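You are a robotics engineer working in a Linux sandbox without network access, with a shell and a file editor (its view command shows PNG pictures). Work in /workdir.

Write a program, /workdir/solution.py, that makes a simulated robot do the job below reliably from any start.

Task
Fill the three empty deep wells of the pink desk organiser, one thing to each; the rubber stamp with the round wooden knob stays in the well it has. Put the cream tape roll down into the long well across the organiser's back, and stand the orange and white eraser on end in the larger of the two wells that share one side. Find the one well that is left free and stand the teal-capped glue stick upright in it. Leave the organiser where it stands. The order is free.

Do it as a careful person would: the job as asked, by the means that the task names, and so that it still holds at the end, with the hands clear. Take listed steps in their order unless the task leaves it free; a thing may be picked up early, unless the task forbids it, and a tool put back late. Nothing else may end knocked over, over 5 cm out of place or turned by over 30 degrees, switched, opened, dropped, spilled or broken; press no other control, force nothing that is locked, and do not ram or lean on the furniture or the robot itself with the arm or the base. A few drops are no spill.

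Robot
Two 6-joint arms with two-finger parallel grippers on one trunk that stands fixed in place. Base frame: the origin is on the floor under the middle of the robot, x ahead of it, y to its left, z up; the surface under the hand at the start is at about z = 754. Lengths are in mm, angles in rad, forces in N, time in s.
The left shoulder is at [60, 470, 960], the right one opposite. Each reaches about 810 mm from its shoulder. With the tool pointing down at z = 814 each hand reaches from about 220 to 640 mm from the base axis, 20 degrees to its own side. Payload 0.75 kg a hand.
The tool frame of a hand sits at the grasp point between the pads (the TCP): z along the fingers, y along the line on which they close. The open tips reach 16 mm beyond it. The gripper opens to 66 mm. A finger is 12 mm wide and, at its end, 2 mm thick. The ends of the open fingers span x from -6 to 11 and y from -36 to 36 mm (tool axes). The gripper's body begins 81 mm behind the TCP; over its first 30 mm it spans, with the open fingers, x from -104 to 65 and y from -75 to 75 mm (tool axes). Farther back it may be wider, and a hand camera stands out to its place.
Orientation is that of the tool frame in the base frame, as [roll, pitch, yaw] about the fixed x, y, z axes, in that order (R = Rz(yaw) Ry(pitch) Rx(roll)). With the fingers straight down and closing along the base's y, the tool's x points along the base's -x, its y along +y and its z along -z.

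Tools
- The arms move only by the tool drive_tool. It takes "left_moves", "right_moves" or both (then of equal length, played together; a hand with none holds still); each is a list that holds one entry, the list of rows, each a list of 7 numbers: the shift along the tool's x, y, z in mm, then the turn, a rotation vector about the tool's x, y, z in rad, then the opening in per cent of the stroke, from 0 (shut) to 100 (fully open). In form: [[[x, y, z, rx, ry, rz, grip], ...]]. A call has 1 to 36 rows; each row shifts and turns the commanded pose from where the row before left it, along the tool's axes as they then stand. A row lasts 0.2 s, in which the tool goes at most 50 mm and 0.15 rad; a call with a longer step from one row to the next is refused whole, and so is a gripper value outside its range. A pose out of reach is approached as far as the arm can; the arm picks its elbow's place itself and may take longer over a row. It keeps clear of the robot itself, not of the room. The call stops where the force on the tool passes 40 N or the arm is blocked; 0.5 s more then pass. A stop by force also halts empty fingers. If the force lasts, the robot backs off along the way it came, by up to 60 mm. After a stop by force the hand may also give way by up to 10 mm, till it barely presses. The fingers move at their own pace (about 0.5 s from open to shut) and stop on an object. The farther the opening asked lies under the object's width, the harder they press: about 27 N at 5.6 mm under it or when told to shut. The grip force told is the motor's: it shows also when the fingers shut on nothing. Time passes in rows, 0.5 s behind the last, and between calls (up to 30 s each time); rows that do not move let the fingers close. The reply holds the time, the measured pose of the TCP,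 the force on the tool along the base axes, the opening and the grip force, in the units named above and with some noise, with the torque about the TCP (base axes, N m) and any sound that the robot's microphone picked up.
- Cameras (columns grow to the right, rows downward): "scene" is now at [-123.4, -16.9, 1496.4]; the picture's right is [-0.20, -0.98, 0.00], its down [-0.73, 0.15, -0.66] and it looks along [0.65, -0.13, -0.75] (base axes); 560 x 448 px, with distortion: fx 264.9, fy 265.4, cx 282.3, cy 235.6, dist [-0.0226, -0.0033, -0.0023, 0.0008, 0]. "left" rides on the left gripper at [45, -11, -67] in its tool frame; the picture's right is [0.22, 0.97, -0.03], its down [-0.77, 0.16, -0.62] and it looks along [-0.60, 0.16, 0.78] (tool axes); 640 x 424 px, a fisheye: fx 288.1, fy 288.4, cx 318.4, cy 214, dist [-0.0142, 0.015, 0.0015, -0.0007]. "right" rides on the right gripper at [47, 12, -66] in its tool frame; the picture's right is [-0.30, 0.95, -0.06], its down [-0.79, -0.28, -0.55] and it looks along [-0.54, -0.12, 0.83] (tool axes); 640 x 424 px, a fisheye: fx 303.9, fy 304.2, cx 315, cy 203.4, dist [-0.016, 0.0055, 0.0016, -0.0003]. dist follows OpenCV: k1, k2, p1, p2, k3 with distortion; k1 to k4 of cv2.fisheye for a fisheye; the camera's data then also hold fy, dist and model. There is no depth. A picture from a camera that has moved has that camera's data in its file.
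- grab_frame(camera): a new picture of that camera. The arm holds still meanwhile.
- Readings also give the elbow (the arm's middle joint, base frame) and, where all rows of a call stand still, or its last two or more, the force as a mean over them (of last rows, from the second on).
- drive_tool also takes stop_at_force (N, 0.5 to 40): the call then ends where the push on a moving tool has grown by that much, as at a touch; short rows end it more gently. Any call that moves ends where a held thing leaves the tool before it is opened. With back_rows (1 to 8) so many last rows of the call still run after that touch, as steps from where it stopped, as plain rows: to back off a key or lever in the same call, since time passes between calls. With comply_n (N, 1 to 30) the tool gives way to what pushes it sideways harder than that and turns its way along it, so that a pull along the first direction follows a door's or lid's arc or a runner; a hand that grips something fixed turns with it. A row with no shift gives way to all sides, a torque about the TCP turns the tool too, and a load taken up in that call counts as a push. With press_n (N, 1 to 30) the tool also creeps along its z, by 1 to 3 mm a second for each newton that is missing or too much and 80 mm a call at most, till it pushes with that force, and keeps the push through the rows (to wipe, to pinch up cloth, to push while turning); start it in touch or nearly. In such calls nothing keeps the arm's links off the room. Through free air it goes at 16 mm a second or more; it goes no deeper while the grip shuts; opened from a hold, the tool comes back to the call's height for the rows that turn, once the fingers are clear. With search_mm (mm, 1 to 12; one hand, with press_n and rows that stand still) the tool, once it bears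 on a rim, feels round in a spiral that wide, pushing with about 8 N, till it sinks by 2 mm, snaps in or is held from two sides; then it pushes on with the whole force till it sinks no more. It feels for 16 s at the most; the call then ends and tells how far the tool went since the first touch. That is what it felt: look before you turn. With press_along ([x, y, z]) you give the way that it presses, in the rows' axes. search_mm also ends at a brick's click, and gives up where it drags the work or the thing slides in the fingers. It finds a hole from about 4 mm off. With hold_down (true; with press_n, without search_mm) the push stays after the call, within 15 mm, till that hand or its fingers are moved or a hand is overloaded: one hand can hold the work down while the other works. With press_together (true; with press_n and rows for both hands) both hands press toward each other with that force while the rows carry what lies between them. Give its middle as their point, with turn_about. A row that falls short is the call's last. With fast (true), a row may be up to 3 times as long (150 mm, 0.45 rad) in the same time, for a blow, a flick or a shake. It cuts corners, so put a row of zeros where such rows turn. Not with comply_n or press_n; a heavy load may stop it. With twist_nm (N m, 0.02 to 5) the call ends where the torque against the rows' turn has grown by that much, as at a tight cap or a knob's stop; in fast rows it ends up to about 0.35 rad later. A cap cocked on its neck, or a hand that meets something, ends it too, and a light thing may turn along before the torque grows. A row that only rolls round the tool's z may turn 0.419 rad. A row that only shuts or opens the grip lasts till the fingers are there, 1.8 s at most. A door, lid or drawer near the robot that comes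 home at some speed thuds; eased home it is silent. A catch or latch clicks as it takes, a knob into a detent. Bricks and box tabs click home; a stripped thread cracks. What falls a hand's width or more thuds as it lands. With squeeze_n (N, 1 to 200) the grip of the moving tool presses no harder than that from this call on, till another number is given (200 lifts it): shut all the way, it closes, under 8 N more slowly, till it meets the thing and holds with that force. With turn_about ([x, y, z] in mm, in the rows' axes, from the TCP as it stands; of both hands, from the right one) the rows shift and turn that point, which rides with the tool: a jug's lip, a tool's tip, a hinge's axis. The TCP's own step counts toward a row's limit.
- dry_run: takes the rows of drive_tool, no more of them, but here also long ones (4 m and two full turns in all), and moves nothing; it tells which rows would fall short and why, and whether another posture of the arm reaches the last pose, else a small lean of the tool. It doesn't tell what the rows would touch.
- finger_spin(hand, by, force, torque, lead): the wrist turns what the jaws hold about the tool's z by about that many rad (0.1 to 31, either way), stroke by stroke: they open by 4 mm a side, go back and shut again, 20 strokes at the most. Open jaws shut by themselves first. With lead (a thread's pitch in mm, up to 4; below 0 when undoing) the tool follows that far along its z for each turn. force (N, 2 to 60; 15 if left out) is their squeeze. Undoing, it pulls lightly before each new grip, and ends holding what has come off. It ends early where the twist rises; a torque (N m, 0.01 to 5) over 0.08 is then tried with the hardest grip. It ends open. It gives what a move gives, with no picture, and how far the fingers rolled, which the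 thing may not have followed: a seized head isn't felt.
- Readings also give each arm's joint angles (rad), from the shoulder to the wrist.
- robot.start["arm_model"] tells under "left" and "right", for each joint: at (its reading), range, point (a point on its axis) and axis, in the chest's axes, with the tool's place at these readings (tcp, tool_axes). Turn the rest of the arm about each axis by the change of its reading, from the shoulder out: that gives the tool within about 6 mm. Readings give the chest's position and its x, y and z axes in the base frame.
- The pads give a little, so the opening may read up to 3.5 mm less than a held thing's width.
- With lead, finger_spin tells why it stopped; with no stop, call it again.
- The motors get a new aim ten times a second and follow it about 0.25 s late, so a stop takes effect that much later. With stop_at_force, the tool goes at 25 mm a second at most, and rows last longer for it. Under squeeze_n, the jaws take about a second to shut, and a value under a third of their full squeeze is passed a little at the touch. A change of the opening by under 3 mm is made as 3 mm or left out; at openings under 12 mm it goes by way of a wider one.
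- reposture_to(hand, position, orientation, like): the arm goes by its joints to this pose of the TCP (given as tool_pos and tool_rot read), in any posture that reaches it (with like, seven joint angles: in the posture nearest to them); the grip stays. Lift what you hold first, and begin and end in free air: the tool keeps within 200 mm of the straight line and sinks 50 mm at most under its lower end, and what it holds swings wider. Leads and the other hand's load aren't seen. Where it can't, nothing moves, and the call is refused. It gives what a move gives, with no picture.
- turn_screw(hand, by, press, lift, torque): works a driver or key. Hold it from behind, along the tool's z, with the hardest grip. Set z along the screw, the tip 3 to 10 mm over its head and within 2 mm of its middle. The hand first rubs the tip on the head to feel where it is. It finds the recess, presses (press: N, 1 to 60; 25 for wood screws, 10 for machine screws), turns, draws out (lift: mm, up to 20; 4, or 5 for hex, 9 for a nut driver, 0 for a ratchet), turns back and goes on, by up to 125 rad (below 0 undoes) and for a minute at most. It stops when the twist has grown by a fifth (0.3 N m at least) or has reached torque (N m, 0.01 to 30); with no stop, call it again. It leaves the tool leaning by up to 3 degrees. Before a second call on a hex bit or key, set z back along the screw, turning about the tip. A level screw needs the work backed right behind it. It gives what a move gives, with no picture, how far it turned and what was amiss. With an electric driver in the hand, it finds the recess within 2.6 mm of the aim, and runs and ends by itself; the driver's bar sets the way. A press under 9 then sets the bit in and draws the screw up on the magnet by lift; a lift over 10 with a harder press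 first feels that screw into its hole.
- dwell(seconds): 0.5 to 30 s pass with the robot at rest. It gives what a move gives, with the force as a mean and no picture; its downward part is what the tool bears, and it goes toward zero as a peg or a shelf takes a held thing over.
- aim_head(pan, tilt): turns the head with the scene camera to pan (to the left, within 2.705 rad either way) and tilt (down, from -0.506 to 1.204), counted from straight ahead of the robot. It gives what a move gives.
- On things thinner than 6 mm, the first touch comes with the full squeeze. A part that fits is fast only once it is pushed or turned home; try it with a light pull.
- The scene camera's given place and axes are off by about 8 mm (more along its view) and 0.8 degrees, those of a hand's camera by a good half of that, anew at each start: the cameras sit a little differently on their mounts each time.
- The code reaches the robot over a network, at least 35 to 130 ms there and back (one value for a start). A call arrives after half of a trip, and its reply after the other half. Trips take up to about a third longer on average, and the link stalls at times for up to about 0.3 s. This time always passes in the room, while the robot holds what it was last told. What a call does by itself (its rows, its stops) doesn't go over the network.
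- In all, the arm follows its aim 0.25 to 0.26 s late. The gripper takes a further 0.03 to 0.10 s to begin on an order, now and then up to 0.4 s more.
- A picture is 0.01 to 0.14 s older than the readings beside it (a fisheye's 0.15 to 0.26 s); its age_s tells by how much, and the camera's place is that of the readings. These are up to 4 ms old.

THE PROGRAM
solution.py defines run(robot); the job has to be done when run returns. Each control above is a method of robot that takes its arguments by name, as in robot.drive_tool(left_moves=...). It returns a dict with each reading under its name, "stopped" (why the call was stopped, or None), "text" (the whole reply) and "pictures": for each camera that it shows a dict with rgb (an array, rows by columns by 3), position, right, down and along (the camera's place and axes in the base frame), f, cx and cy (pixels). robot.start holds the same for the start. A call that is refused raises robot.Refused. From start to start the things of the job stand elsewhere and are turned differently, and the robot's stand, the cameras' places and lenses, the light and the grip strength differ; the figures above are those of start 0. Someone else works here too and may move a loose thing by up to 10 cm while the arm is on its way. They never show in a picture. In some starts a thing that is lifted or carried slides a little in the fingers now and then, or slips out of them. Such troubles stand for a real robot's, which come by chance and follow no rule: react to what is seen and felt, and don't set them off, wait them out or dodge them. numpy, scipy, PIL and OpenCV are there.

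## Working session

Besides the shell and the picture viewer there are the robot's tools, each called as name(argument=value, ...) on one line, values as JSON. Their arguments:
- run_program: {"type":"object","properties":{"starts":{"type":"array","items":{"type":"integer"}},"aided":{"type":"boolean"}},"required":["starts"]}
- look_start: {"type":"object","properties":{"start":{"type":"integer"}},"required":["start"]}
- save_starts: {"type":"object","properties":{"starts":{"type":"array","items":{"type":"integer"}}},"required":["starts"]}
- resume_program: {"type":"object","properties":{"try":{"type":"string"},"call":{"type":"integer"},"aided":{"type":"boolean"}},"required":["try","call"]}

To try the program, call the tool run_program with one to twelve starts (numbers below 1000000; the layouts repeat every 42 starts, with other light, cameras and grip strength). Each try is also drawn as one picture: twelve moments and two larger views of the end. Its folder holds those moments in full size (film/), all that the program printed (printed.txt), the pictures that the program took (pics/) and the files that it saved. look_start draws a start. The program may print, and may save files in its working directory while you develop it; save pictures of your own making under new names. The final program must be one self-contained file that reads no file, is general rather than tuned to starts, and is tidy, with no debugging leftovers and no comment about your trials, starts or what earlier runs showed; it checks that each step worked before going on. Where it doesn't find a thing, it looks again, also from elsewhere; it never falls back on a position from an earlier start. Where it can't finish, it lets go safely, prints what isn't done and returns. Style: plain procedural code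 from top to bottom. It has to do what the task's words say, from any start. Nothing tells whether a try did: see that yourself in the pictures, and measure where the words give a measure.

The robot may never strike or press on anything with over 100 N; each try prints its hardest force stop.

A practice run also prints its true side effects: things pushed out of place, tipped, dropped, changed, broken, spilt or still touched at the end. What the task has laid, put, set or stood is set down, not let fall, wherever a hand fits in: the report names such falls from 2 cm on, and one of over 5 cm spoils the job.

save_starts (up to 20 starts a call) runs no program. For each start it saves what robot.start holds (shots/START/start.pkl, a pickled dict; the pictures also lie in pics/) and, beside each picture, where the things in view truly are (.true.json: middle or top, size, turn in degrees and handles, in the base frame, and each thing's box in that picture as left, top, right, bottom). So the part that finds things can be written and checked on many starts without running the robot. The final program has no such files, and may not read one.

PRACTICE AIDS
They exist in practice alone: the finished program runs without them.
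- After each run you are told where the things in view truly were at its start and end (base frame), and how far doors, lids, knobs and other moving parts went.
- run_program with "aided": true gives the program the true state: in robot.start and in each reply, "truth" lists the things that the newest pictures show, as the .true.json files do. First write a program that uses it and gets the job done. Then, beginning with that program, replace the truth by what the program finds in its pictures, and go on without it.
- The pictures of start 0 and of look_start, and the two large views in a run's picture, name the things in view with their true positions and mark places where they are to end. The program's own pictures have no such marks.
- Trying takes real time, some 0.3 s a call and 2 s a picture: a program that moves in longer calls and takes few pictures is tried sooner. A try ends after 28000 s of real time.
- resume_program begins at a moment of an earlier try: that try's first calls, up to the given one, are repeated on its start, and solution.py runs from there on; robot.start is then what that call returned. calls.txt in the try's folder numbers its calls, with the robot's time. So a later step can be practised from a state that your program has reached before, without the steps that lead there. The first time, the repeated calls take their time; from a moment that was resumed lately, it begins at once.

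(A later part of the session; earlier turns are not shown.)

```bash
cd /workdir && cat src/a_geom.py src/b_shapes.py src/d_clear.py
```

```text
"""Puts the tape roll, the eraser and the glue stick into their wells of the desk organiser.

Lengths are in mm and angles in rad. A pose is a 4 x 4 matrix; most helpers take stacks of them.
"""
import itertools

import cv2
import numpy as np
from scipy.ndimage import gaussian_filter, map_coordinates
from scipy.optimize import least_squares
from scipy.spatial.transform import Rotation

# ------------------------------------------------------------------ poses

QUARTER = np.pi / 2


def shift(offset):
    offset = np.asarray(offset, float)
    pose = np.tile(np.eye(4), offset.shape[:-1] + (1, 1))
    pose[..., :3, 3] = offset
    return pose


def turn(axis, angle):
    """Rotation about 'x', 'y' or 'z'."""
    i, j = {'x': (1, 2), 'y': (2, 0), 'z': (0, 1)}[axis]
    pose = np.tile(np.eye(4), np.shape(angle) + (1, 1))
    pose[..., i, i] = pose[..., j, j] = np.cos(angle)
    pose[..., j, i] = np.sin(angle)
    pose[..., i, j] = -np.sin(angle)
    return pose


def inverse(pose):
    return np.linalg.inv(pose)


def apply(pose, points):
    """Points (n, 3) moved by a pose, or by each pose of a stack."""
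    return np.asarray(points, float) @ np.swapaxes(pose[..., :3, :3], -1, -2) + pose[..., None, :3, 3]


def from_vector(vector):
    pose = shift(vector[:3])
    pose[:3, :3] = Rotation.from_rotvec(vector[3:6]).as_matrix()
    return pose


def to_vector(pose):
    return np.concatenate([pose[..., :3, 3], Rotation.from_matrix(pose[..., :3, :3]).as_rotvec()], -1)


def about(point, pose):
    """The same motion, with its rotation taken about the given point."""
    return shift(point) @ pose @ shift(-np.asarray(point, float))


def slid(pose, motion):
    """The pose slid by x and y and turned about the vertical."""
    return shift(motion[..., :3] * [1, 1, 0]) @ about(pose[:3, 3], turn('z', motion[..., 2])) @ pose


def raised(pose, height):
    return shift(np.multiply.outer(height, [0, 0, 1.0])) @ pose


def length(vectors):
    return np.linalg.norm(vectors, axis=-1)


def unit(vectors):
    return vectors / np.maximum(length(vectors), 1e-9)[..., None]


def grid(*axes):
    """Every combination of the given values, one to a row."""
    return np.stack(np.meshgrid(*axes, indexing='ij'), -1).reshape(-1, len(axes)).astype(float)


def rings(levels, count):
    """Points on circles round the z axis, given as (radius, z)."""
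    angle = np.arange(count) * 2 * np.pi / count
    return np.vstack([np.c_[r * np.cos(angle), r * np.sin(angle), np.full(count, z)] for r, z in levels])


# ------------------------------------------------------------------ the arms' geometry

HANDS = ('left', 'right')
MIRROR = {'left': -1.0, 'right': 1.0}
SHOULDER = {'left': np.array([60.0, 470.0, 960.0]), 'right': np.array([60.0, -470.0, 960.0])}
UPPER_ARM, UPPER_ARM_BEND, FOREARM, WRIST_TO_TCP = 305.85, 0.196, 300.0, 199.74
TIP_Z, TIP_X, STROKE = 16.0, 3.35, 66.0


def forearm_pose(hand, joints):
    """The forearm's frame at the wrist centre, x along the forearm."""
    q = np.moveaxis(np.asarray(joints, float), -1, 0)
    return (shift(SHOULDER[hand]) @ turn('z', MIRROR[hand] * q[0]) @ turn('y', q[1] + UPPER_ARM_BEND)
            @ shift([0, 0, UPPER_ARM]) @ turn('y', q[2] - UPPER_ARM_BEND - QUARTER) @ shift([FOREARM, 0, 0]))


def nominal_pose(hand, joints):
    """The tool pose that the robot reads at these joint angles."""
    q = np.moveaxis(np.asarray(joints, float), -1, 0)
    return (forearm_pose(hand, joints) @ turn('x', MIRROR[hand] * q[3]) @ turn('y', q[4])
            @ turn('x', MIRROR[hand] * q[5]) @ shift([WRIST_TO_TCP, 0, 0]) @ turn('y', QUARTER))


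def nominal_joints(hand, pose):
    """Joint angles for a read pose; the elbow comes out straight where it is out of reach."""
    x, y, z = np.moveaxis(pose[..., :3, 3] - pose[..., :3, 2] * WRIST_TO_TCP - SHOULDER[hand], -1, 0)
    cosine = (x * x + y * y + z * z - UPPER_ARM ** 2 - FOREARM ** 2) / (2 * UPPER_ARM * FOREARM)
    bend = np.arccos(np.clip(cosine, -1, 1))
    heading = np.arctan2(y, x)
    lift = np.arctan2(np.hypot(x, y), z) - np.arctan2(FOREARM * np.sin(bend), UPPER_ARM + FOREARM * np.cos(bend))
    wrist = turn('y', QUARTER - lift - bend) @ turn('z', -heading) @ pose @ turn('y', -QUARTER)
    side = MIRROR[hand]
    return np.stack([side * heading, lift - UPPER_ARM_BEND, bend + UPPER_ARM_BEND,
                     side * np.arctan2(wrist[..., 1, 0], -wrist[..., 2, 0]),
                     np.arccos(np.clip(wrist[..., 0, 0], -1, 1)),
                     side * np.arctan2(wrist[..., 0, 1], wrist[..., 0, 2])], -1)


def finger_corners(depth, opening, side):
    """The four corners of one finger's section at each depth behind its tip, in the tool frame.

    They come in the order: -x inner, -x outer, +x inner, +x outer.
    """
    depth = np.asarray(depth, float)
    across = (np.interp(depth, [0, 70, 90], [-1.55, -26.2, -27]),
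              np.interp(depth, [0, 49, 60, 90], [8.25, 18.3, 27, 27]))
    outward = (0.096 * depth, np.interp(depth, [0, 55, 62], [2.05, 25.4, 26.5]))
    return np.array([np.c_[x, side * (opening / 2 + y), TIP_Z - depth] for x in across for y in outward])


# ------------------------------------------------------------------ the things' shapes

# The organiser's frame stands on the desk under its middle: x to its right, y to its back.
RIM_HEIGHT, TRAY_WALL_HEIGHT, WELL_FLOOR = 100.0, 92.0, 4.0
CORNER_CENTRE, CORNER_RADIUS = np.array([85.5, 59.5]), 12.0
ORGANISER_BOX = grid([-100, 100], [-74, 74], [0, RIM_HEIGHT])
WELL = {'glue stick': np.array([[-97.5, -71.0], [-49.4, -34.2]]),
        'eraser': np.array([[-97.5, -31.7], [-49.4, 21.9]]),
        'tape roll': np.array([[-97.5, 24.4], [97.5, 71.5]])}

# A thing's frame is at its middle: z along the roll's axis, toward the cap, toward the white end.
NAMES = ('glue stick', 'tape roll', 'eraser')
HALF = {'glue stick': np.array([12.3, 12.3, 48.5]),
        'tape roll': np.array([25.0, 25.0, 8.0]),
        'eraser': np.array([11.0, 5.8, 31.0])}
SURFACE = {'glue stick': rings([(12.3, z) for z in np.linspace(-48.5, 48.5, 4)], 12),
           'tape roll': rings([(25, -8), (25, 8)], 24),
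           'eraser': grid([-11, 11], [-5.8, 5.8], np.linspace(-31, 31, 4))}
RESTS = {'glue stick': [np.eye(4), turn('x', QUARTER)],
         'tape roll': [np.eye(4), turn('x', QUARTER)],
         'eraser': [turn('x', QUARTER), turn('y', QUARTER), np.eye(4), turn('x', np.pi)],
         'organiser': [np.eye(4)]}

# What is coloured and what is plain on each thing, as convex pieces. A flat piece has the way that it faces.
SOLID = (0, 0, 0)
COLOURED = {'glue stick': [(rings([(12.1, 12), (12.3, 47), (11, 48.5)], 32), SOLID)],
            'tape roll': [(rings([(25, -8), (25, 8)], 48), SOLID)]
            + [(rings([(25, 8 * s)], 48), (0, 0, s)) for s in (-1, 1)],
            'eraser': [(grid([11 * s], [-5.8, 5.8], [-29.5, 8.1]), (s, 0, 0)) for s in (-1, 1)]
            + [(grid([-11, 11], [5.8 * s], [-29.5, 8.1]), (0, s, 0)) for s in (-1, 1)],
            'organiser': [(np.vstack([rings([(14.4, 0), (14.4, RIM_HEIGHT)], 8) + corner * [*CORNER_CENTRE, 0]
                                      for corner in grid([-1, 1], [-1, 1], [0])]), SOLID)]}
PLAIN = {'glue stick': [(rings([(11.6, -48.5), (12.15, -47), (12.15, 12)], 32), SOLID), (rings([(11.8, 48)], 24), (0, 0, 1))],
         'tape roll': [(rings([(r, 8 * s)], 24), (0, 0, s)) for s in (-1, 1) for r in (12.4, 15)],
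         'eraser': [(grid([-10.6, 10.6], [-5.4, 5.4], [8.1, 30.7]), SOLID)]
         + [(grid([-10.6, 10.6], [-5.4, 5.4], [30.7 * s]), (0, 0, s)) for s in (-1, 1)]}
COLOURED_POINTS = {name: np.vstack([points for points, _ in pieces]) for name, pieces in COLOURED.items()}


def rim_lines():
    """Points along the middle of the organiser's rims, and the rims' directions there."""
    side, back, inner, cross, split, radius = 98.75, 72.8, 48.2, 23.15, -32.95, 13.2
    lines = [([radius - side, back], [side - radius, back], RIM_HEIGHT),
             ([-inner, split], [-side, split], RIM_HEIGHT),
             ([5 - inner, cross], [inner - 5, cross], TRAY_WALL_HEIGHT)]
    for s in (-1, 1):
        lines += [([s * side, radius - back], [s * side, back - radius], RIM_HEIGHT),
                  ([s * inner, -back], [s * inner, cross], RIM_HEIGHT),
                  ([s * inner, cross], [s * side, cross], RIM_HEIGHT),
                  ([s * inner, -back], [s * (side - radius), -back], RIM_HEIGHT)]
    points, directions = [], []
    for first, last, height in lines:
        first, last = np.r_[first, height], np.r_[last, height]
        along, count = unit(last - first), int(length(last - first) / 4.5)
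        points.append(np.linspace(first + 4 * along, last - 4 * along, count))
        directions.append(np.tile(along, (count, 1)))
    return np.vstack(points), np.vstack(directions)


RIM, RIM_DIRECTION = rim_lines()


def resting(name, pose, level):
    """The pose raised or lowered till the thing rests on that level."""
    pose = pose.copy()
    pose[..., 2, 3] += level - apply(pose, SURFACE.get(name, ORGANISER_BOX))[..., 2].min(-1)
    return pose


def grasp_width(name, grasp):
    """The thing's width between the fingers, with the tool at this pose in its frame."""
    return np.ptp(SURFACE[name] @ grasp[:3, 1])


def depth_inside(name, points):
    """How deep points of a thing's frame lie under its outer surface."""
    depths = HALF[name] - np.abs(points)
    if name != 'eraser':
        depths[..., 0] = HALF[name][0] - length(points[..., :2])
    return depths.min(-1)


def wall_gap(name, x, y):
    """How far points (organiser's frame) are inside the walls of this thing's well."""
    (left, front), (right, back) = WELL[name]
    corner = np.hypot(np.maximum(np.abs(x) - CORNER_CENTRE[0], 0), np.maximum(np.abs(y) - CORNER_CENTRE[1], 0))
    straight = np.minimum(np.minimum(x - left, right - x), np.minimum(y - front, back - y))
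    return np.where(corner > 0, np.minimum(straight, CORNER_RADIUS - corner), straight)


# ------------------------------------------------------------------ reaching and keeping clear

JOINT_LOW = np.array([-2.9, -1.7, 0.7, -1.6, 0.35, -2.95])
JOINT_HIGH = np.array([2.9, 1.18, 2.9, 1.6, 2.13, 2.95])
PARKED = np.array([0.3, -0.5, 1.8, 0.0, 1.75, 0.3])
ASIDE = np.array([0.0, 0.1, 1.3, 0.0, 1.85, 0.0])


def box_points(low, high):
    """Points spread over the faces of a box."""
    points = grid(*[np.linspace(a, b, int((b - a) / 31) + 2) for a, b in zip(low, high)])
    return points[((points == low) | (points == high)).any(1)]


# The gripper's rail, motor, camera and wrist in the tool frame, and the forearm in its own frame.
BODY = np.vstack([box_points([-40, -76, -108], [28, 76, -80]), box_points([-104, -26, -140], [-44, 26, -81]),
                  box_points([45, -28, -111], [70, 28, -62]), rings([(42, z) for z in (-130, -165, -200, -230)], 8)])
FOREARM_POINTS = apply(turn('y', -QUARTER), rings([(32, z) for z in np.linspace(25, FOREARM, 11)], 6))
PLATFORM = grid([-400, 182], [-600, 600], [835])
ARM_BASE = grid([-80, 80], [-80, 80], [40])
DIVIDER = grid([-11, 11], [-5, 700], [215])


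def true_pose(arm, joints):
    """Where the tool really is at these joint readings."""
    return shift(arm['errors'][6:]) @ nominal_pose(arm['hand'], joints + arm['errors'][:6])


def joints_for(arm, pose):
    return nominal_joints(arm['hand'], shift(-arm['errors'][6:]) @ pose) - arm['errors'][:6]


def joint_room(joints):
    """The least angle that is left to a joint's limit; below 0 the pose is out of reach."""
    return np.minimum(joints - JOINT_LOW, JOINT_HIGH - joints).min(-1)


def strain(joints):
    """A cost for postures near a limit, with a stretched elbow or with a twisted forearm."""
    room = joint_room(joints)
    return (np.where(room > 0, 40 * np.maximum(0.12 - room, 0), np.inf)
            + 25 * np.maximum(1 - joints[..., 2], 0) + 4 * np.maximum(np.abs(joints[..., 3]) - 0.7, 0))


def finger_points(opening, spacing=12):
    """Points along the fingers' edges and under their carriages, in the tool frame."""
    depths = np.arange(0, 62, spacing)
    return np.vstack([finger_corners(depths, opening, side).reshape(-1, 3) for side in (-1, 1)]
                     + [grid([-40, -6, 27], side * (opening / 2 + np.array([0, 27])), [-55]) for side in (-1, 1)])


def tool_points(arm):
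    """Points on the fingers and on what they hold, in the tool frame."""
    held = [apply(arm['held at'], SURFACE[arm['holds']])] if arm['holds'] else []
    return np.vstack([finger_points(arm['opening'])] + held)


def standing_obstacles(cell, apart_from=None):
    """The corner points of all that stands on or at the desk."""
    found = [PLATFORM] + [SHOULDER[hand] + ARM_BASE for hand in HANDS]
    found += [apply(pose, SURFACE[name]) for name, pose in cell['things'].items() if name != apart_from]
    found += [apply(cell[name], points) for name, points in (('organiser', ORGANISER_BOX), ('divider', DIVIDER))
              if name in cell]
    return found


def obstacles(cell, arm):
    """The standing obstacles and the other arm's gripper."""
    return standing_obstacles(cell) + [apply(true_pose(other, other['joints']), BODY)
                                       for other in cell['arms'] if other is not arm]


def gap_to(obstacle_list, points):
    """The least distance of each set of points from upright boxes round the obstacles."""
    x, y, z = np.ascontiguousarray(np.moveaxis(points, -1, 0), np.float32)
    least = np.full(x.shape[:-1], np.inf)
    for corners in obstacle_list:
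        (mx, my), (long, wide), angle = cv2.minAreaRect(corners[:, :2].astype(np.float32))
        c, s = float(np.cos(np.radians(angle))), float(np.sin(np.radians(angle)))
        beside = np.maximum(np.abs(c * x + s * y - (c * mx + s * my)) - long / 2,
                            np.abs(c * y - s * x - (c * my - s * mx)) - wide / 2)
        least = np.minimum(least, np.maximum(beside, z - float(corners[:, 2].max())).min(-1))
    return least


def arm_gap(arm, joints, points, obstacle_list):
    """How far the forearm, the gripper's body and more points of the tool stay from the obstacles."""
    gaps, points = [], np.vstack([points, BODY])
    for part in np.array_split(joints.reshape(-1, 6), 1 + joints.size // 1500):
        forearm = apply(forearm_pose(arm['hand'], part + arm['errors'][:6]), FOREARM_POINTS) + arm['errors'][6:]
        gaps.append(gap_to(obstacle_list, np.concatenate([apply(true_pose(arm, part), points), forearm], 1)))
    return np.concatenate(gaps).reshape(joints.shape[:-1])


def desk_slab(cell, height=0):
    return grid([-2000, 2000], [-2000, 2000], [cell['desk'] + height])


def free_path(cell, arm, goal):
    """A short, smooth way through joint space that keeps well off everything, or None."""
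    points, obstacle_list = tool_points(arm), obstacles(cell, arm) + [desk_slab(cell)]
    share = np.linspace(0, 1, 33)[:, None]
    straight, bulges = np.linspace(arm['joints'], goal, 33), 4 * share * (1 - share) * np.c_[1 - share, share]
    chance, detour = np.random.default_rng(0), np.zeros((2, 6))
    for count, scale in ((1, 0), (80, 0.5), (60, 0.25), (60, 0.15), (60, 0.08), (80, 0.5), (60, 0.15)):
        detours = detour + chance.normal(0, 1, (count, 2, 6)) * np.linspace(0, scale, count)[:, None, None]
        paths = straight + bulges @ detours
        gaps = arm_gap(arm, paths, points, obstacle_list)
        wanted = np.minimum(gaps[:, :1] + 80 * length(paths - paths[:, :1]),
                            gaps[:, -1:] + 80 * length(paths - paths[:, -1:]))
        short = np.maximum(np.minimum(wanted, 35 + arm['doubt']) - gaps, 0).max(1)
        beyond = np.maximum(np.minimum(joint_room(straight), 0) - joint_room(paths), 0).max(1)
        far = 8 * length(np.diff(paths, axis=1)) + 0.06 * length(np.diff(true_pose(arm, paths)[..., :3, 3], axis=1))
        best = np.argmin(short + 1000 * beyond + far.sum(1))
        detour = detours[best]
        if short[best] < 5 and scale < (0.1 if arm['holds'] else 1):
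            break
    return paths[best] if gaps[best].min() > min(8 + arm['doubt'], *gaps[best, [0, -1]] - 2) else None
```

```bash
cd /workdir && cat src/e_motion.py src/f_survey.py
```

```text
# ------------------------------------------------------------------ moving

# A joint stays behind its command by about PLAY, and the shoulder sags the more the farther it reaches.
PLAY = np.array([0.002, 0.016, 0.006, 0.002, 0.003, 0.003])
SAG_PER_MM = np.array([0, 9e-5, 0, 0, 0, 0])
FINE, ROUGH, HELD_BACK, STRETCHED = 1.8, 30.0, 13.0, 1.1


def read_pose(reply, hand):
    pose = shift(reply[hand + '_tool_pos'])
    pose[:3, :3] = Rotation.from_euler('xyz', reply[hand + '_tool_rot']).as_matrix()
    return pose


def note_readings(arm, reply):
    arm['joints'] = nominal_joints(arm['hand'], read_pose(reply, arm['hand']))
    arm['opening'] = reply[arm['hand'] + '_grip_width']


def new_arm(start, hand):
    mount = inverse(read_pose(start, hand)) @ given_camera_pose(start['pictures'][hand])
    arm = {'hand': hand, 'given mount': mount, 'mount': mount, 'errors': np.zeros(9), 'doubt': 30.0,
           'handicap': 3.0, 'sightings': [], 'way': np.zeros(6), 'play': PLAY, 'grip': 100.0, 'holds': None}
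    note_readings(arm, start)
    arm['command'] = arm['joints']
    return arm


def send(cell, arm, commands):
    """Drives through commanded joint angles, and tells whether the robot got through them."""
    poses = nominal_pose(arm['hand'], np.vstack([arm['command'], commands]))
    rows = np.c_[to_vector(inverse(poses[:-1]) @ poses[1:]), np.full(len(commands), arm['grip'])]
    for part in np.array_split(np.arange(len(rows)), -(-len(rows) // 36)):
        reply = cell['robot'].drive_tool(**{arm['hand'] + '_moves': [rows[part].tolist()]})
        note_readings(arm, reply)
        arm['command'] = commands[part[-1]]
        if reply['stopped']:
            arm['command'], arm['way'] = arm['joints'], np.zeros(6)
        if arm['holds'] and arm['opening'] < 0.7 * grasp_width(arm['holds'], inverse(arm['held at'])):
            name, arm['holds'] = arm['holds'], None
            raise RuntimeError('the %s slipped out of the fingers' % name)
        if reply['stopped']:
            return False
    return True


def lead(arm, joints, ways):
    """How far the commands lie beyond joint readings, after moves that went these ways."""
    gripper = apply(nominal_pose(arm['hand'], joints), [[0, 0, -130]]) - SHOULDER[arm['hand']]
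    return arm['play'] * ways - length(gripper[..., :2]) * SAG_PER_MM


def tension(arm):
    """What the commands have beyond their lead. It grows where something holds the arm back."""
    return arm['command'] - arm['joints'] - lead(arm, arm['joints'], arm['way'])


def follow(cell, arm, path, speed):
    """Moves along joint readings, easing in and out, with commands that make up for play and sag.

    The path begins at the present readings. At speed 1 a row goes 30 mm or turns by 0.11 rad, but
    less with a stretched arm, whose friction shows as a large force.
    """
    poses = nominal_pose(arm['hand'], path)
    steps = to_vector(inverse(poses[:-1]) @ poses[1:])
    effort = np.max([length(steps[:, :3]) / 30, length(steps[:, 3:]) / 0.11,
                     np.abs(np.diff(path, axis=0)).max(1) / 0.13], 0)
    along = np.r_[0, np.cumsum(effort * np.interp(path[1:, 2], [0.7, STRETCHED], [1.8, 1]) + 1e-9)]
    count = int(along[-1] / speed) + 4
    pace = np.minimum(np.minimum(np.arange(count), np.arange(count)[::-1]) + 1, 4)
    marks = np.r_[0, np.cumsum(pace)] / pace.sum() * along[-1]
    path = np.stack([np.interp(marks, along, joint) for joint in path.T], 1)
    ways = [arm['way']]
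    for step in np.diff(path, axis=0):
        ways.append(np.clip(ways[-1] + step / 0.0005, -1, 1))
    commands = path + lead(arm, path, ways) + tension(arm)
    arm['way'] = ways[-1]
    return send(cell, arm, commands[[*range(1, count + 1), count]])


def tip_offsets(arm, joints):
    """How points round the fingertips would move on going to other joint readings."""
    points = [[0, 0, TIP_Z], [0, 30, 0], [0, -30, 0], [0, 0, 70]]
    moves = apply(nominal_pose(arm['hand'], joints), points) - apply(nominal_pose(arm['hand'], arm['joints']), points)
    return moves.reshape(np.shape(joints)[:-1] + (12,)) / 2


def settle(cell, arm, joints, tolerance, slack):
    """Corrects what is left of a move, and tells whether the tool got there without being held back.

    Joints move in small jerks, so as few as possible are used. The slack is the free arm's tension.
    """
    for attempt in range(7):
        off, push = tip_offsets(arm, joints), tension(arm) - slack
        pushed = tip_offsets(arm, arm['joints'] + push)
        if length(pushed) > (HELD_BACK if pushed[2] < 2 else 3 * HELD_BACK) and length(off) > 3:
            send(cell, arm, np.linspace(arm['command'], arm['command'] - push, 6))
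            return False
        if length(off) < tolerance * (1 + attempt / 6) or attempt == 6:
            return length(off) < tolerance + 4
        effects, choices = tip_offsets(arm, arm['joints'] + np.eye(6) / 1000).T * 1000, []
        for used in grid(*[[0, 1]] * 6)[1:]:
            step = used * np.linalg.solve((effects * used).T @ (effects * used) + 60 * np.eye(6), used * (off @ effects))
            choices.append((length(effects @ step - off) + 0.1 * used.sum() + 0.15 * (step * arm['way'] < 0).sum(), step))
        aim, way = arm['joints'] + min(choices, key=lambda choice: choice[0])[1], arm['way']
        if follow(cell, arm, np.array([arm['joints'], aim]), 0.4):
            arm['play'] = np.clip(arm['play'] + 0.1 * (arm['way'] - way) * (aim - arm['joints']), 0, 1.5 * PLAY)
        else:
            slack = tension(arm)


def travel(cell, arm, joints, tolerance=ROUGH):
    """Goes through free air to these joint readings; after a stop it goes on more slowly."""
    for speed in (1.0, 0.5, 0.3):
        path = free_path(cell, arm, joints)
        if path is not None and follow(cell, arm, path, speed) and settle(cell, arm, joints, tolerance, tension(arm)):
            return
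    raise RuntimeError('the %s arm has no free way' % arm['hand'])


def glide_till_touch(cell, arm, pose, tolerance=ROUGH):
    """Takes the tool slowly along a straight line to a pose, and tells whether it got there."""
    for speed in (0.25, 0.12)[:1 + (arm['joints'][2] < STRETCHED)]:
        here, slack = true_pose(arm, arm['joints']), tension(arm)
        way = to_vector(inverse(here) @ pose)
        path = joints_for(arm, np.array([here @ from_vector(way * share) for share in np.linspace(0, 1, 13)]))
        if follow(cell, arm, path, speed):
            return settle(cell, arm, path[-1], tolerance, slack)
    return False


def glide(cell, arm, pose, tolerance=ROUGH):
    if not glide_till_touch(cell, arm, pose, tolerance):
        raise RuntimeError('the %s hand is held back' % arm['hand'])


def highest_over(cell, arm, pose, most):
    """The pose raised by up to so much, as far as the arm reaches with ease and keeps clear."""
    poses = raised(pose, np.linspace(0, most, 7))
    joints = joints_for(arm, poses)
    gaps = np.minimum(arm_gap(arm, joints, tool_points(arm), standing_obstacles(cell) + [desk_slab(cell)]), 40)
    return poses[np.argmax(gaps - strain(joints))]


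def back_out(cell, arm):
    """Raises the tool straight up till it is clear of everything, and opens empty fingers."""
    poses = raised(true_pose(arm, arm['joints']), np.arange(0, 150, 10))
    joints = joints_for(arm, poses)
    gaps = arm_gap(arm, joints, tool_points(arm), standing_obstacles(cell) + [desk_slab(cell, 12)])
    best = np.where(joint_room(joints) > -0.1, np.minimum(gaps, 15), -np.inf).argmax()
    if best:
        glide(cell, arm, poses[best], 4 * FINE)
    if not arm['holds'] and arm['grip'] < 100:
        set_opening(cell, arm, STROKE)


def park(cell, apart_from=None):
    for arm in cell['arms']:
        if arm is not apart_from and length(tip_offsets(arm, PARKED)) > 40:
            travel(cell, arm, PARKED)


def set_opening(cell, arm, opening):
    arm['grip'] = float(np.clip(100 * opening / STROKE, 0, 100))
    send(cell, arm, np.tile(arm['command'], (3, 1)))


# ------------------------------------------------------------------ looking

USUAL_DESK_HEIGHT = 754.0
MAP_AXIS = np.arange(-450, 451, 2.5)
FROM_ABOVE, ASLANT, ANY_SLANT = (0.0, 0.15), (0.5, 0.7), (0.0, 0.72)
ERROR_SPREAD = np.array([0.012, 0.01, 0.014, 0.035, 0.025, 0.03, 5, 5, 5])


def place_view(cell, view, camera):
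    """Gives a view its camera's pose, and with it the part of the picture that the organiser covers."""
    view['camera'], view['organiser'] = camera, np.zeros_like(view['hidden'])
    if 'organiser' in cell:
        view['organiser'] = hull_mask(view['picture'], apply(inverse(camera) @ cell['organiser'], ORGANISER_BOX), 3)


def arms_mask(cell, picture, camera):
    """The part of the head's picture that the arms cover."""
    mask, cube = np.zeros(picture['rgb'].shape[:2], bool), grid([-25, 25], [-25, 25], [-25, 25])
    for arm in cell['arms']:
        elbow, wrist = apply(forearm_pose(arm['hand'], arm['joints']), [[-FOREARM, 0, 0], [0, 0, 0]])
        gripper = apply(true_pose(arm, arm['joints']), grid([-40, 60], [-70, 70], [-WRIST_TO_TCP, 25]))
        for part in ((SHOULDER[arm['hand']] + cube, elbow + 2 * cube), (elbow + cube, wrist + cube), (gripper,)):
            mask |= hull_mask(picture, apply(inverse(camera), np.vstack(part)))
    return mask


def take_view(cell, arm=None):
    """A picture from an arm's camera, or from the head's, with all that is known about it."""
    source = arm['hand'] if arm else 'scene'
    picture = cell['robot'].grab_frame(camera=source)['pictures'][source]
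    view, camera = {'picture': picture, 'tints': tints(picture)}, given_camera_pose(picture)
    red, _, light = view['tints']
    black = (light < -1.3) & (np.abs(red) < 0.15)
    view['hidden'] = grown(np.pad(black[1:-1, 1:-1], 1, constant_values=True), 2)
    if arm:
        if arm['mount'] is arm['given mount']:
            mount, agreeing = fit_mount(picture, arm['mount'], arm['opening'])
            if agreeing >= 45:
                arm['mount'] = mount
        view['robot'] = finger_mask(picture, arm['mount'], arm['opening'])
        view['hidden'] |= view['robot']
        view['joints'] = nominal_joints(source, camera @ inverse(arm['given mount']))
        camera = true_pose(arm, view['joints']) @ arm['mount']
    else:
        view['robot'] = arms_mask(cell, picture, camera)
        camera = shift(cell['head error']) @ camera
    place_view(cell, view, camera)
    return view


def viewpoints(cell, arm, target, distance, slants):
    """Joint readings at which the camera sees a point from at least so far, and a cost for each.

    The line of sight should lean by an angle between the two slants.
    """
    chance, count, eye = cell['chance'], 4000, arm['mount'][:3, 3]
    farther = 280 * chance.random((count, 1)) ** 2
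    poses = (shift(target) @ turn('z', chance.uniform(-np.pi, np.pi, count))
             @ turn('y', np.pi + chance.uniform(0, 1.1, count)) @ turn('z', chance.uniform(-np.pi, np.pi, count))
             @ shift(-eye - unit([0, 0, 55] - eye) * (distance + farther)))
    joints, eyes = joints_for(arm, poses), apply(poses, [eye])[:, 0]
    slant = np.arccos(unit(eyes - target)[:, 2])
    costs = strain(joints) + 3 * slant ** 2 + 25 * np.abs(slant - np.clip(slant, *slants)) + farther[:, 0] / 100
    in_the_way = [corners for corners in obstacles(cell, arm) if gap_to([corners], target[None]) > 5]
    good = (costs < costs.min() + 18) & (gap_to(in_the_way, np.linspace(eyes, target, 20, axis=1)[:, :-2]) > 12)
    floor = desk_slab(cell, 100 if 'divider' in cell else DIVIDER[0, 2])
    good[good] = arm_gap(arm, joints[good], tool_points(arm), obstacles(cell, arm) + [floor]) > 20 + arm['doubt']
    if not good.any():
        raise RuntimeError('the %s hand cannot look there' % arm['hand'])
    return joints[good], costs[good]


# ------------------------------------------------------------------ surveying the desk

def shows_near(view, centre, radius):
    """The part of a picture that shows the level of a point within some distance of it."""
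    rows, columns = view['hidden'].shape
    pixels = np.stack(np.meshgrid(np.arange(1.5, columns, 4), np.arange(1.5, rows, 4)), -1)
    near = length(on_level(view['camera'], rays(view['picture'], pixels), centre[2]) - centre) < radius
    return cv2.resize(near.astype(np.uint8), (columns, rows)) > 0


def spot_organiser(cell, view):
    """The organiser's rough pose in the head's picture, or None. Its light tray tells front from back."""
    mask = colour_mask(view, 'organiser') & shows_near(view, [0, 0, cell['desk'] + 50], 1250)
    pose = find_on_desk(view, 'organiser', cell['desk'], mask, np.eye(4))
    if pose is None:
        return None
    ways = pose @ turn('z', [0, np.pi])
    tray = pixels_of(view, apply(ways, grid(np.linspace(-35, 35, 8), np.linspace(-60, -35, 4), [TRAY_WALL_HEIGHT])))
    return ways[sample(view['tints'][2], tray, -1).mean(1).argmax()]


def note_things(cell, view, sought):
    """Notes where the view shows things on the desk, and gives the names of those that it shows.

    It looks for the sought ones, and for others whose known place is in plain view.
    """
    around, seen = shows_near(view, apply(cell['organiser'], [[0, -120, 40]])[0], 480), []
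    covered = grown(view['hidden'] | view['robot'], 8).astype(float)
    plain = [name for name, pose in cell['things'].items()
             if name not in sought and not sample(covered, pixels_of(view, apply(pose, SURFACE[name])), 1).any()]
    for name in [*sought, *plain]:
        before = cell['things'].get(name, RESTS[name][0])
        pose = find_on_desk(view, name, cell['desk'], colour_mask(view, name) & around, before)
        if pose is None:
            continue
        line_of_sight = np.linspace(pose[:3, 3], view['camera'][:3, 3], 100)
        if gap_to([apply(cell['organiser'], ORGANISER_BOX)], line_of_sight) > -3:
            cell['things'][name] = pose
            seen.append(name)
    return seen


def desk_map(cell, views):
    """How light the desk is round the organiser, seen from above; rows go along the organiser's x."""
    points, layers = apply(cell['organiser'], grid(MAP_AXIS, MAP_AXIS, [0])), []
    for view in views:
        pixels = pixels_of(view, points)
        light = sample(np.where(view['robot'] | view['organiser'], np.nan, view['tints'][2]), pixels)
        central = (length(points - cell['organiser'][:3, 3]) < MAP_AXIS[-10])
        central &= unit(apply(inverse(view['camera']), points))[:, 2] > 0.55
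        layers.append(np.where(central, np.exp(light), np.nan))
    return np.ma.median(np.ma.masked_invalid(layers), 0).filled(0).reshape(len(MAP_AXIS), -1).astype(np.float32)


def note_divider(cell, views):
    """Maps the desk, and finds the white divider at the far end of the dark gap between two desks."""
    cell['map'], cell['map frame'] = desk_map(cell, views), cell['organiser']
    middle, best = len(MAP_AXIS) // 2, 5.0
    for angle in np.arange(-45, 45, 0.5):
        turned = cv2.warpAffine(cell['map'], cv2.getRotationMatrix2D((middle, middle), -angle, 1), cell['map'].shape)
        turned = cv2.blur(turned, (3, 5))
        beside = np.minimum(np.roll(turned, 7, 0), np.roll(turned, -7, 0))
        darker = ((beside > 0.4) & (cv2.erode(turned, np.ones((9, 9))) > 0)) * np.clip(1 - turned / (beside + 0.01), 0, 1)
        total = np.cumsum(darker - 0.27, 1)
        run_up = total - np.minimum.accumulate(total, 1)
        if run_up.max() > best:
            best, (row, column) = run_up.max(), np.unravel_index(run_up.argmax(), run_up.shape)
            cell['divider'] = (cell['organiser'] @ turn('z', np.radians(angle))
                               @ shift([MAP_AXIS[row], MAP_AXIS[column], 0]))


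def look_over_desk(cell):
    """Finds all roughly with the head, which turns till it has the organiser, clear of the arms."""
    first_aim = cell['robot'].start['head pan, tilt']
    for count, aim in enumerate([first_aim, first_aim, (0.0, 0.85), (0.9, 0.7), (-0.9, 0.7), (1.7, 0.7), (-1.7, 0.7)]):
        if count == 1:
            for arm in cell['arms']:
                travel(cell, arm, ASIDE)
        cell['robot'].aim_head(pan=aim[0], tilt=aim[1])
        view = take_view(cell)
        pose = spot_organiser(cell, view)
        if pose is None:
            continue
        covered = view['robot'][hull_mask(view['picture'], apply(inverse(view['camera']) @ pose, ORGANISER_BOX))]
        if count or covered.mean() < 0.15:
            cell['organiser'] = pose
            place_view(cell, view, view['camera'])
            note_things(cell, view, NAMES)
            note_divider(cell, [view])
            return view
    raise RuntimeError('the organiser is nowhere in view')


def sight_organiser(cell, view):
    """The organiser's exact pose in a hand camera's frame, or None."""
    picture, to_camera = view['picture'], inverse(view['camera'])
    seen = fit_rims(picture, search_rims(picture, to_camera @ cell['organiser']), view['hidden'])
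    if seen is None:
        spotted = spot_organiser(cell, view)
        if spotted is not None:
            seen = fit_rims(picture, search_rims(picture, to_camera @ spotted), view['hidden'])
    return seen


def fit_errors(cell):
    """Fits the organiser's pose and the errors of the arms' readings to all sightings of the organiser."""
    def misfit(numbers):
        organiser = shift([0, 0, numbers[3]]) @ slid(cell['organiser'], numbers)
        parts = []
        for arm, errors in zip(cell['arms'], numbers[4:].reshape(2, 9)):
            parts.append(errors / ERROR_SPREAD)
            for joints, seen in arm['sightings']:
                off = inverse(organiser) @ true_pose({**arm, 'errors': errors}, joints) @ arm['mount'] @ seen
                parts.append(to_vector(about([0, 0, -RIM_HEIGHT], off)) / [0.6, 0.6, 0.6, 0.006, 0.006, 0.003])
        return np.concatenate(parts)

    numbers = np.concatenate([np.zeros(4)] + [arm['errors'] for arm in cell['arms']])
    numbers = least_squares(misfit, numbers, loss='soft_l1', f_scale=2.5,
                            x_scale=np.r_[10, 10, 0.05, 10, ERROR_SPREAD, ERROR_SPREAD]).x
    cell['organiser'] = shift([0, 0, numbers[3]]) @ slid(cell['organiser'], numbers)
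    cell['desk'] = cell['organiser'][2, 3]
    for arm, errors in zip(cell['arms'], numbers[4:].reshape(2, 9)):
        arm['errors'] = errors


def note_organiser(cell, view, point):
    """Sets the organiser's pose right at one of its points; gives by how much, or None if it doesn't show."""
    seen = sight_organiser(cell, view)
    if seen is None:
        return None
    off = to_vector(about(-point, inverse(cell['organiser']) @ view['camera'] @ seen))
    if abs(off[2]) > 5 or length(off[3:5]) > 0.05:
        return None
    motion = about(point, slid(np.eye(4), off[[0, 1, 5]]))
    cell['organiser'] = cell['organiser'] @ motion
    for arm in cell['arms']:
        arm['sightings'] = [(joints, pose @ motion) for joints, pose in arm['sightings']]
    if length(off[:2]) > 10:
        cell['well costs'] = {}
    return length(off[:2])


def calibrate(cell, arm):
    """Looks at the organiser from several sides, to learn where it is and where the tool truly is."""
    park(cell, arm)
    views, arm['handicap'] = [], 5 * arm['handicap']
    for _ in range(16):
        rim = apply(cell['organiser'], [[0, -20, RIM_HEIGHT]])[0]
        joints, costs = viewpoints(cell, arm, rim, 190 if arm['sightings'] else 280, ANY_SLANT)
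        novelty = [length((joints - view['joints']) * [3, 2, 1, 2, 2, 0.7]) for view in views]
        travel(cell, arm, joints[np.argmin(costs + 0.5 * length(joints - arm['joints']) - 3 * np.min(novelty or [0], 0))])
        views.append(take_view(cell, arm))
        seen = sight_organiser(cell, views[-1])
        if seen is not None:
            arm['sightings'].append((views[-1]['joints'], seen))
            fit_errors(cell)
            arm['doubt'] = 15.0
        if len(arm['sightings']) >= 7 and arm['mount'] is not arm['given mount']:
            arm['doubt'] = arm['handicap'] = 0.0
            return
    raise RuntimeError('the %s hand gets no clear view of the organiser' % arm['hand'])


def look_at(cell, arm, target, distance, slants):
    """Takes the hand's camera over a point, and gives its view from there."""
    if arm['doubt']:
        calibrate(cell, arm)
    park(cell, arm)
    joints, costs = viewpoints(cell, arm, target, distance, slants)
    travel(cell, arm, joints[np.argmin(costs + length(joints - arm['joints']))])
    return take_view(cell, arm)


def nearest_arm(cell, point):
    return min(cell['arms'], key=lambda arm: length(point - SHOULDER[arm['hand']]) + 30 * arm['handicap'])


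def survey(cell):
    """Finds the organiser, the desk's height, the divider and, as far as they show, the things."""
    for arm in cell['arms']:
        travel(cell, arm, PARKED)
    head_view = look_over_desk(cell)
    arm = nearest_arm(cell, apply(cell['organiser'], [[-75, -50, 0]])[0])
    calibrate(cell, arm)
    spotted = spot_organiser(cell, head_view)
    if spotted is not None:
        cell['head error'] = cell['head error'] + (cell['organiser'] - spotted)[:3, 3]
        place_view(cell, head_view, shift(cell['head error']) @ given_camera_pose(head_view['picture']))
    views = [head_view]
    note_divider(cell, views)
    if 'divider' in cell:
        for point in apply(cell['divider'], [[40, -60, 0], [60, -120, 0]]):
            views.append(look_at(cell, arm, point, 320, ANY_SLANT))
        note_divider(cell, views)
    cell['things'] = {}
    for view in views:
        note_things(cell, view, [name for name in NAMES if name not in cell['things']])
    return True
```

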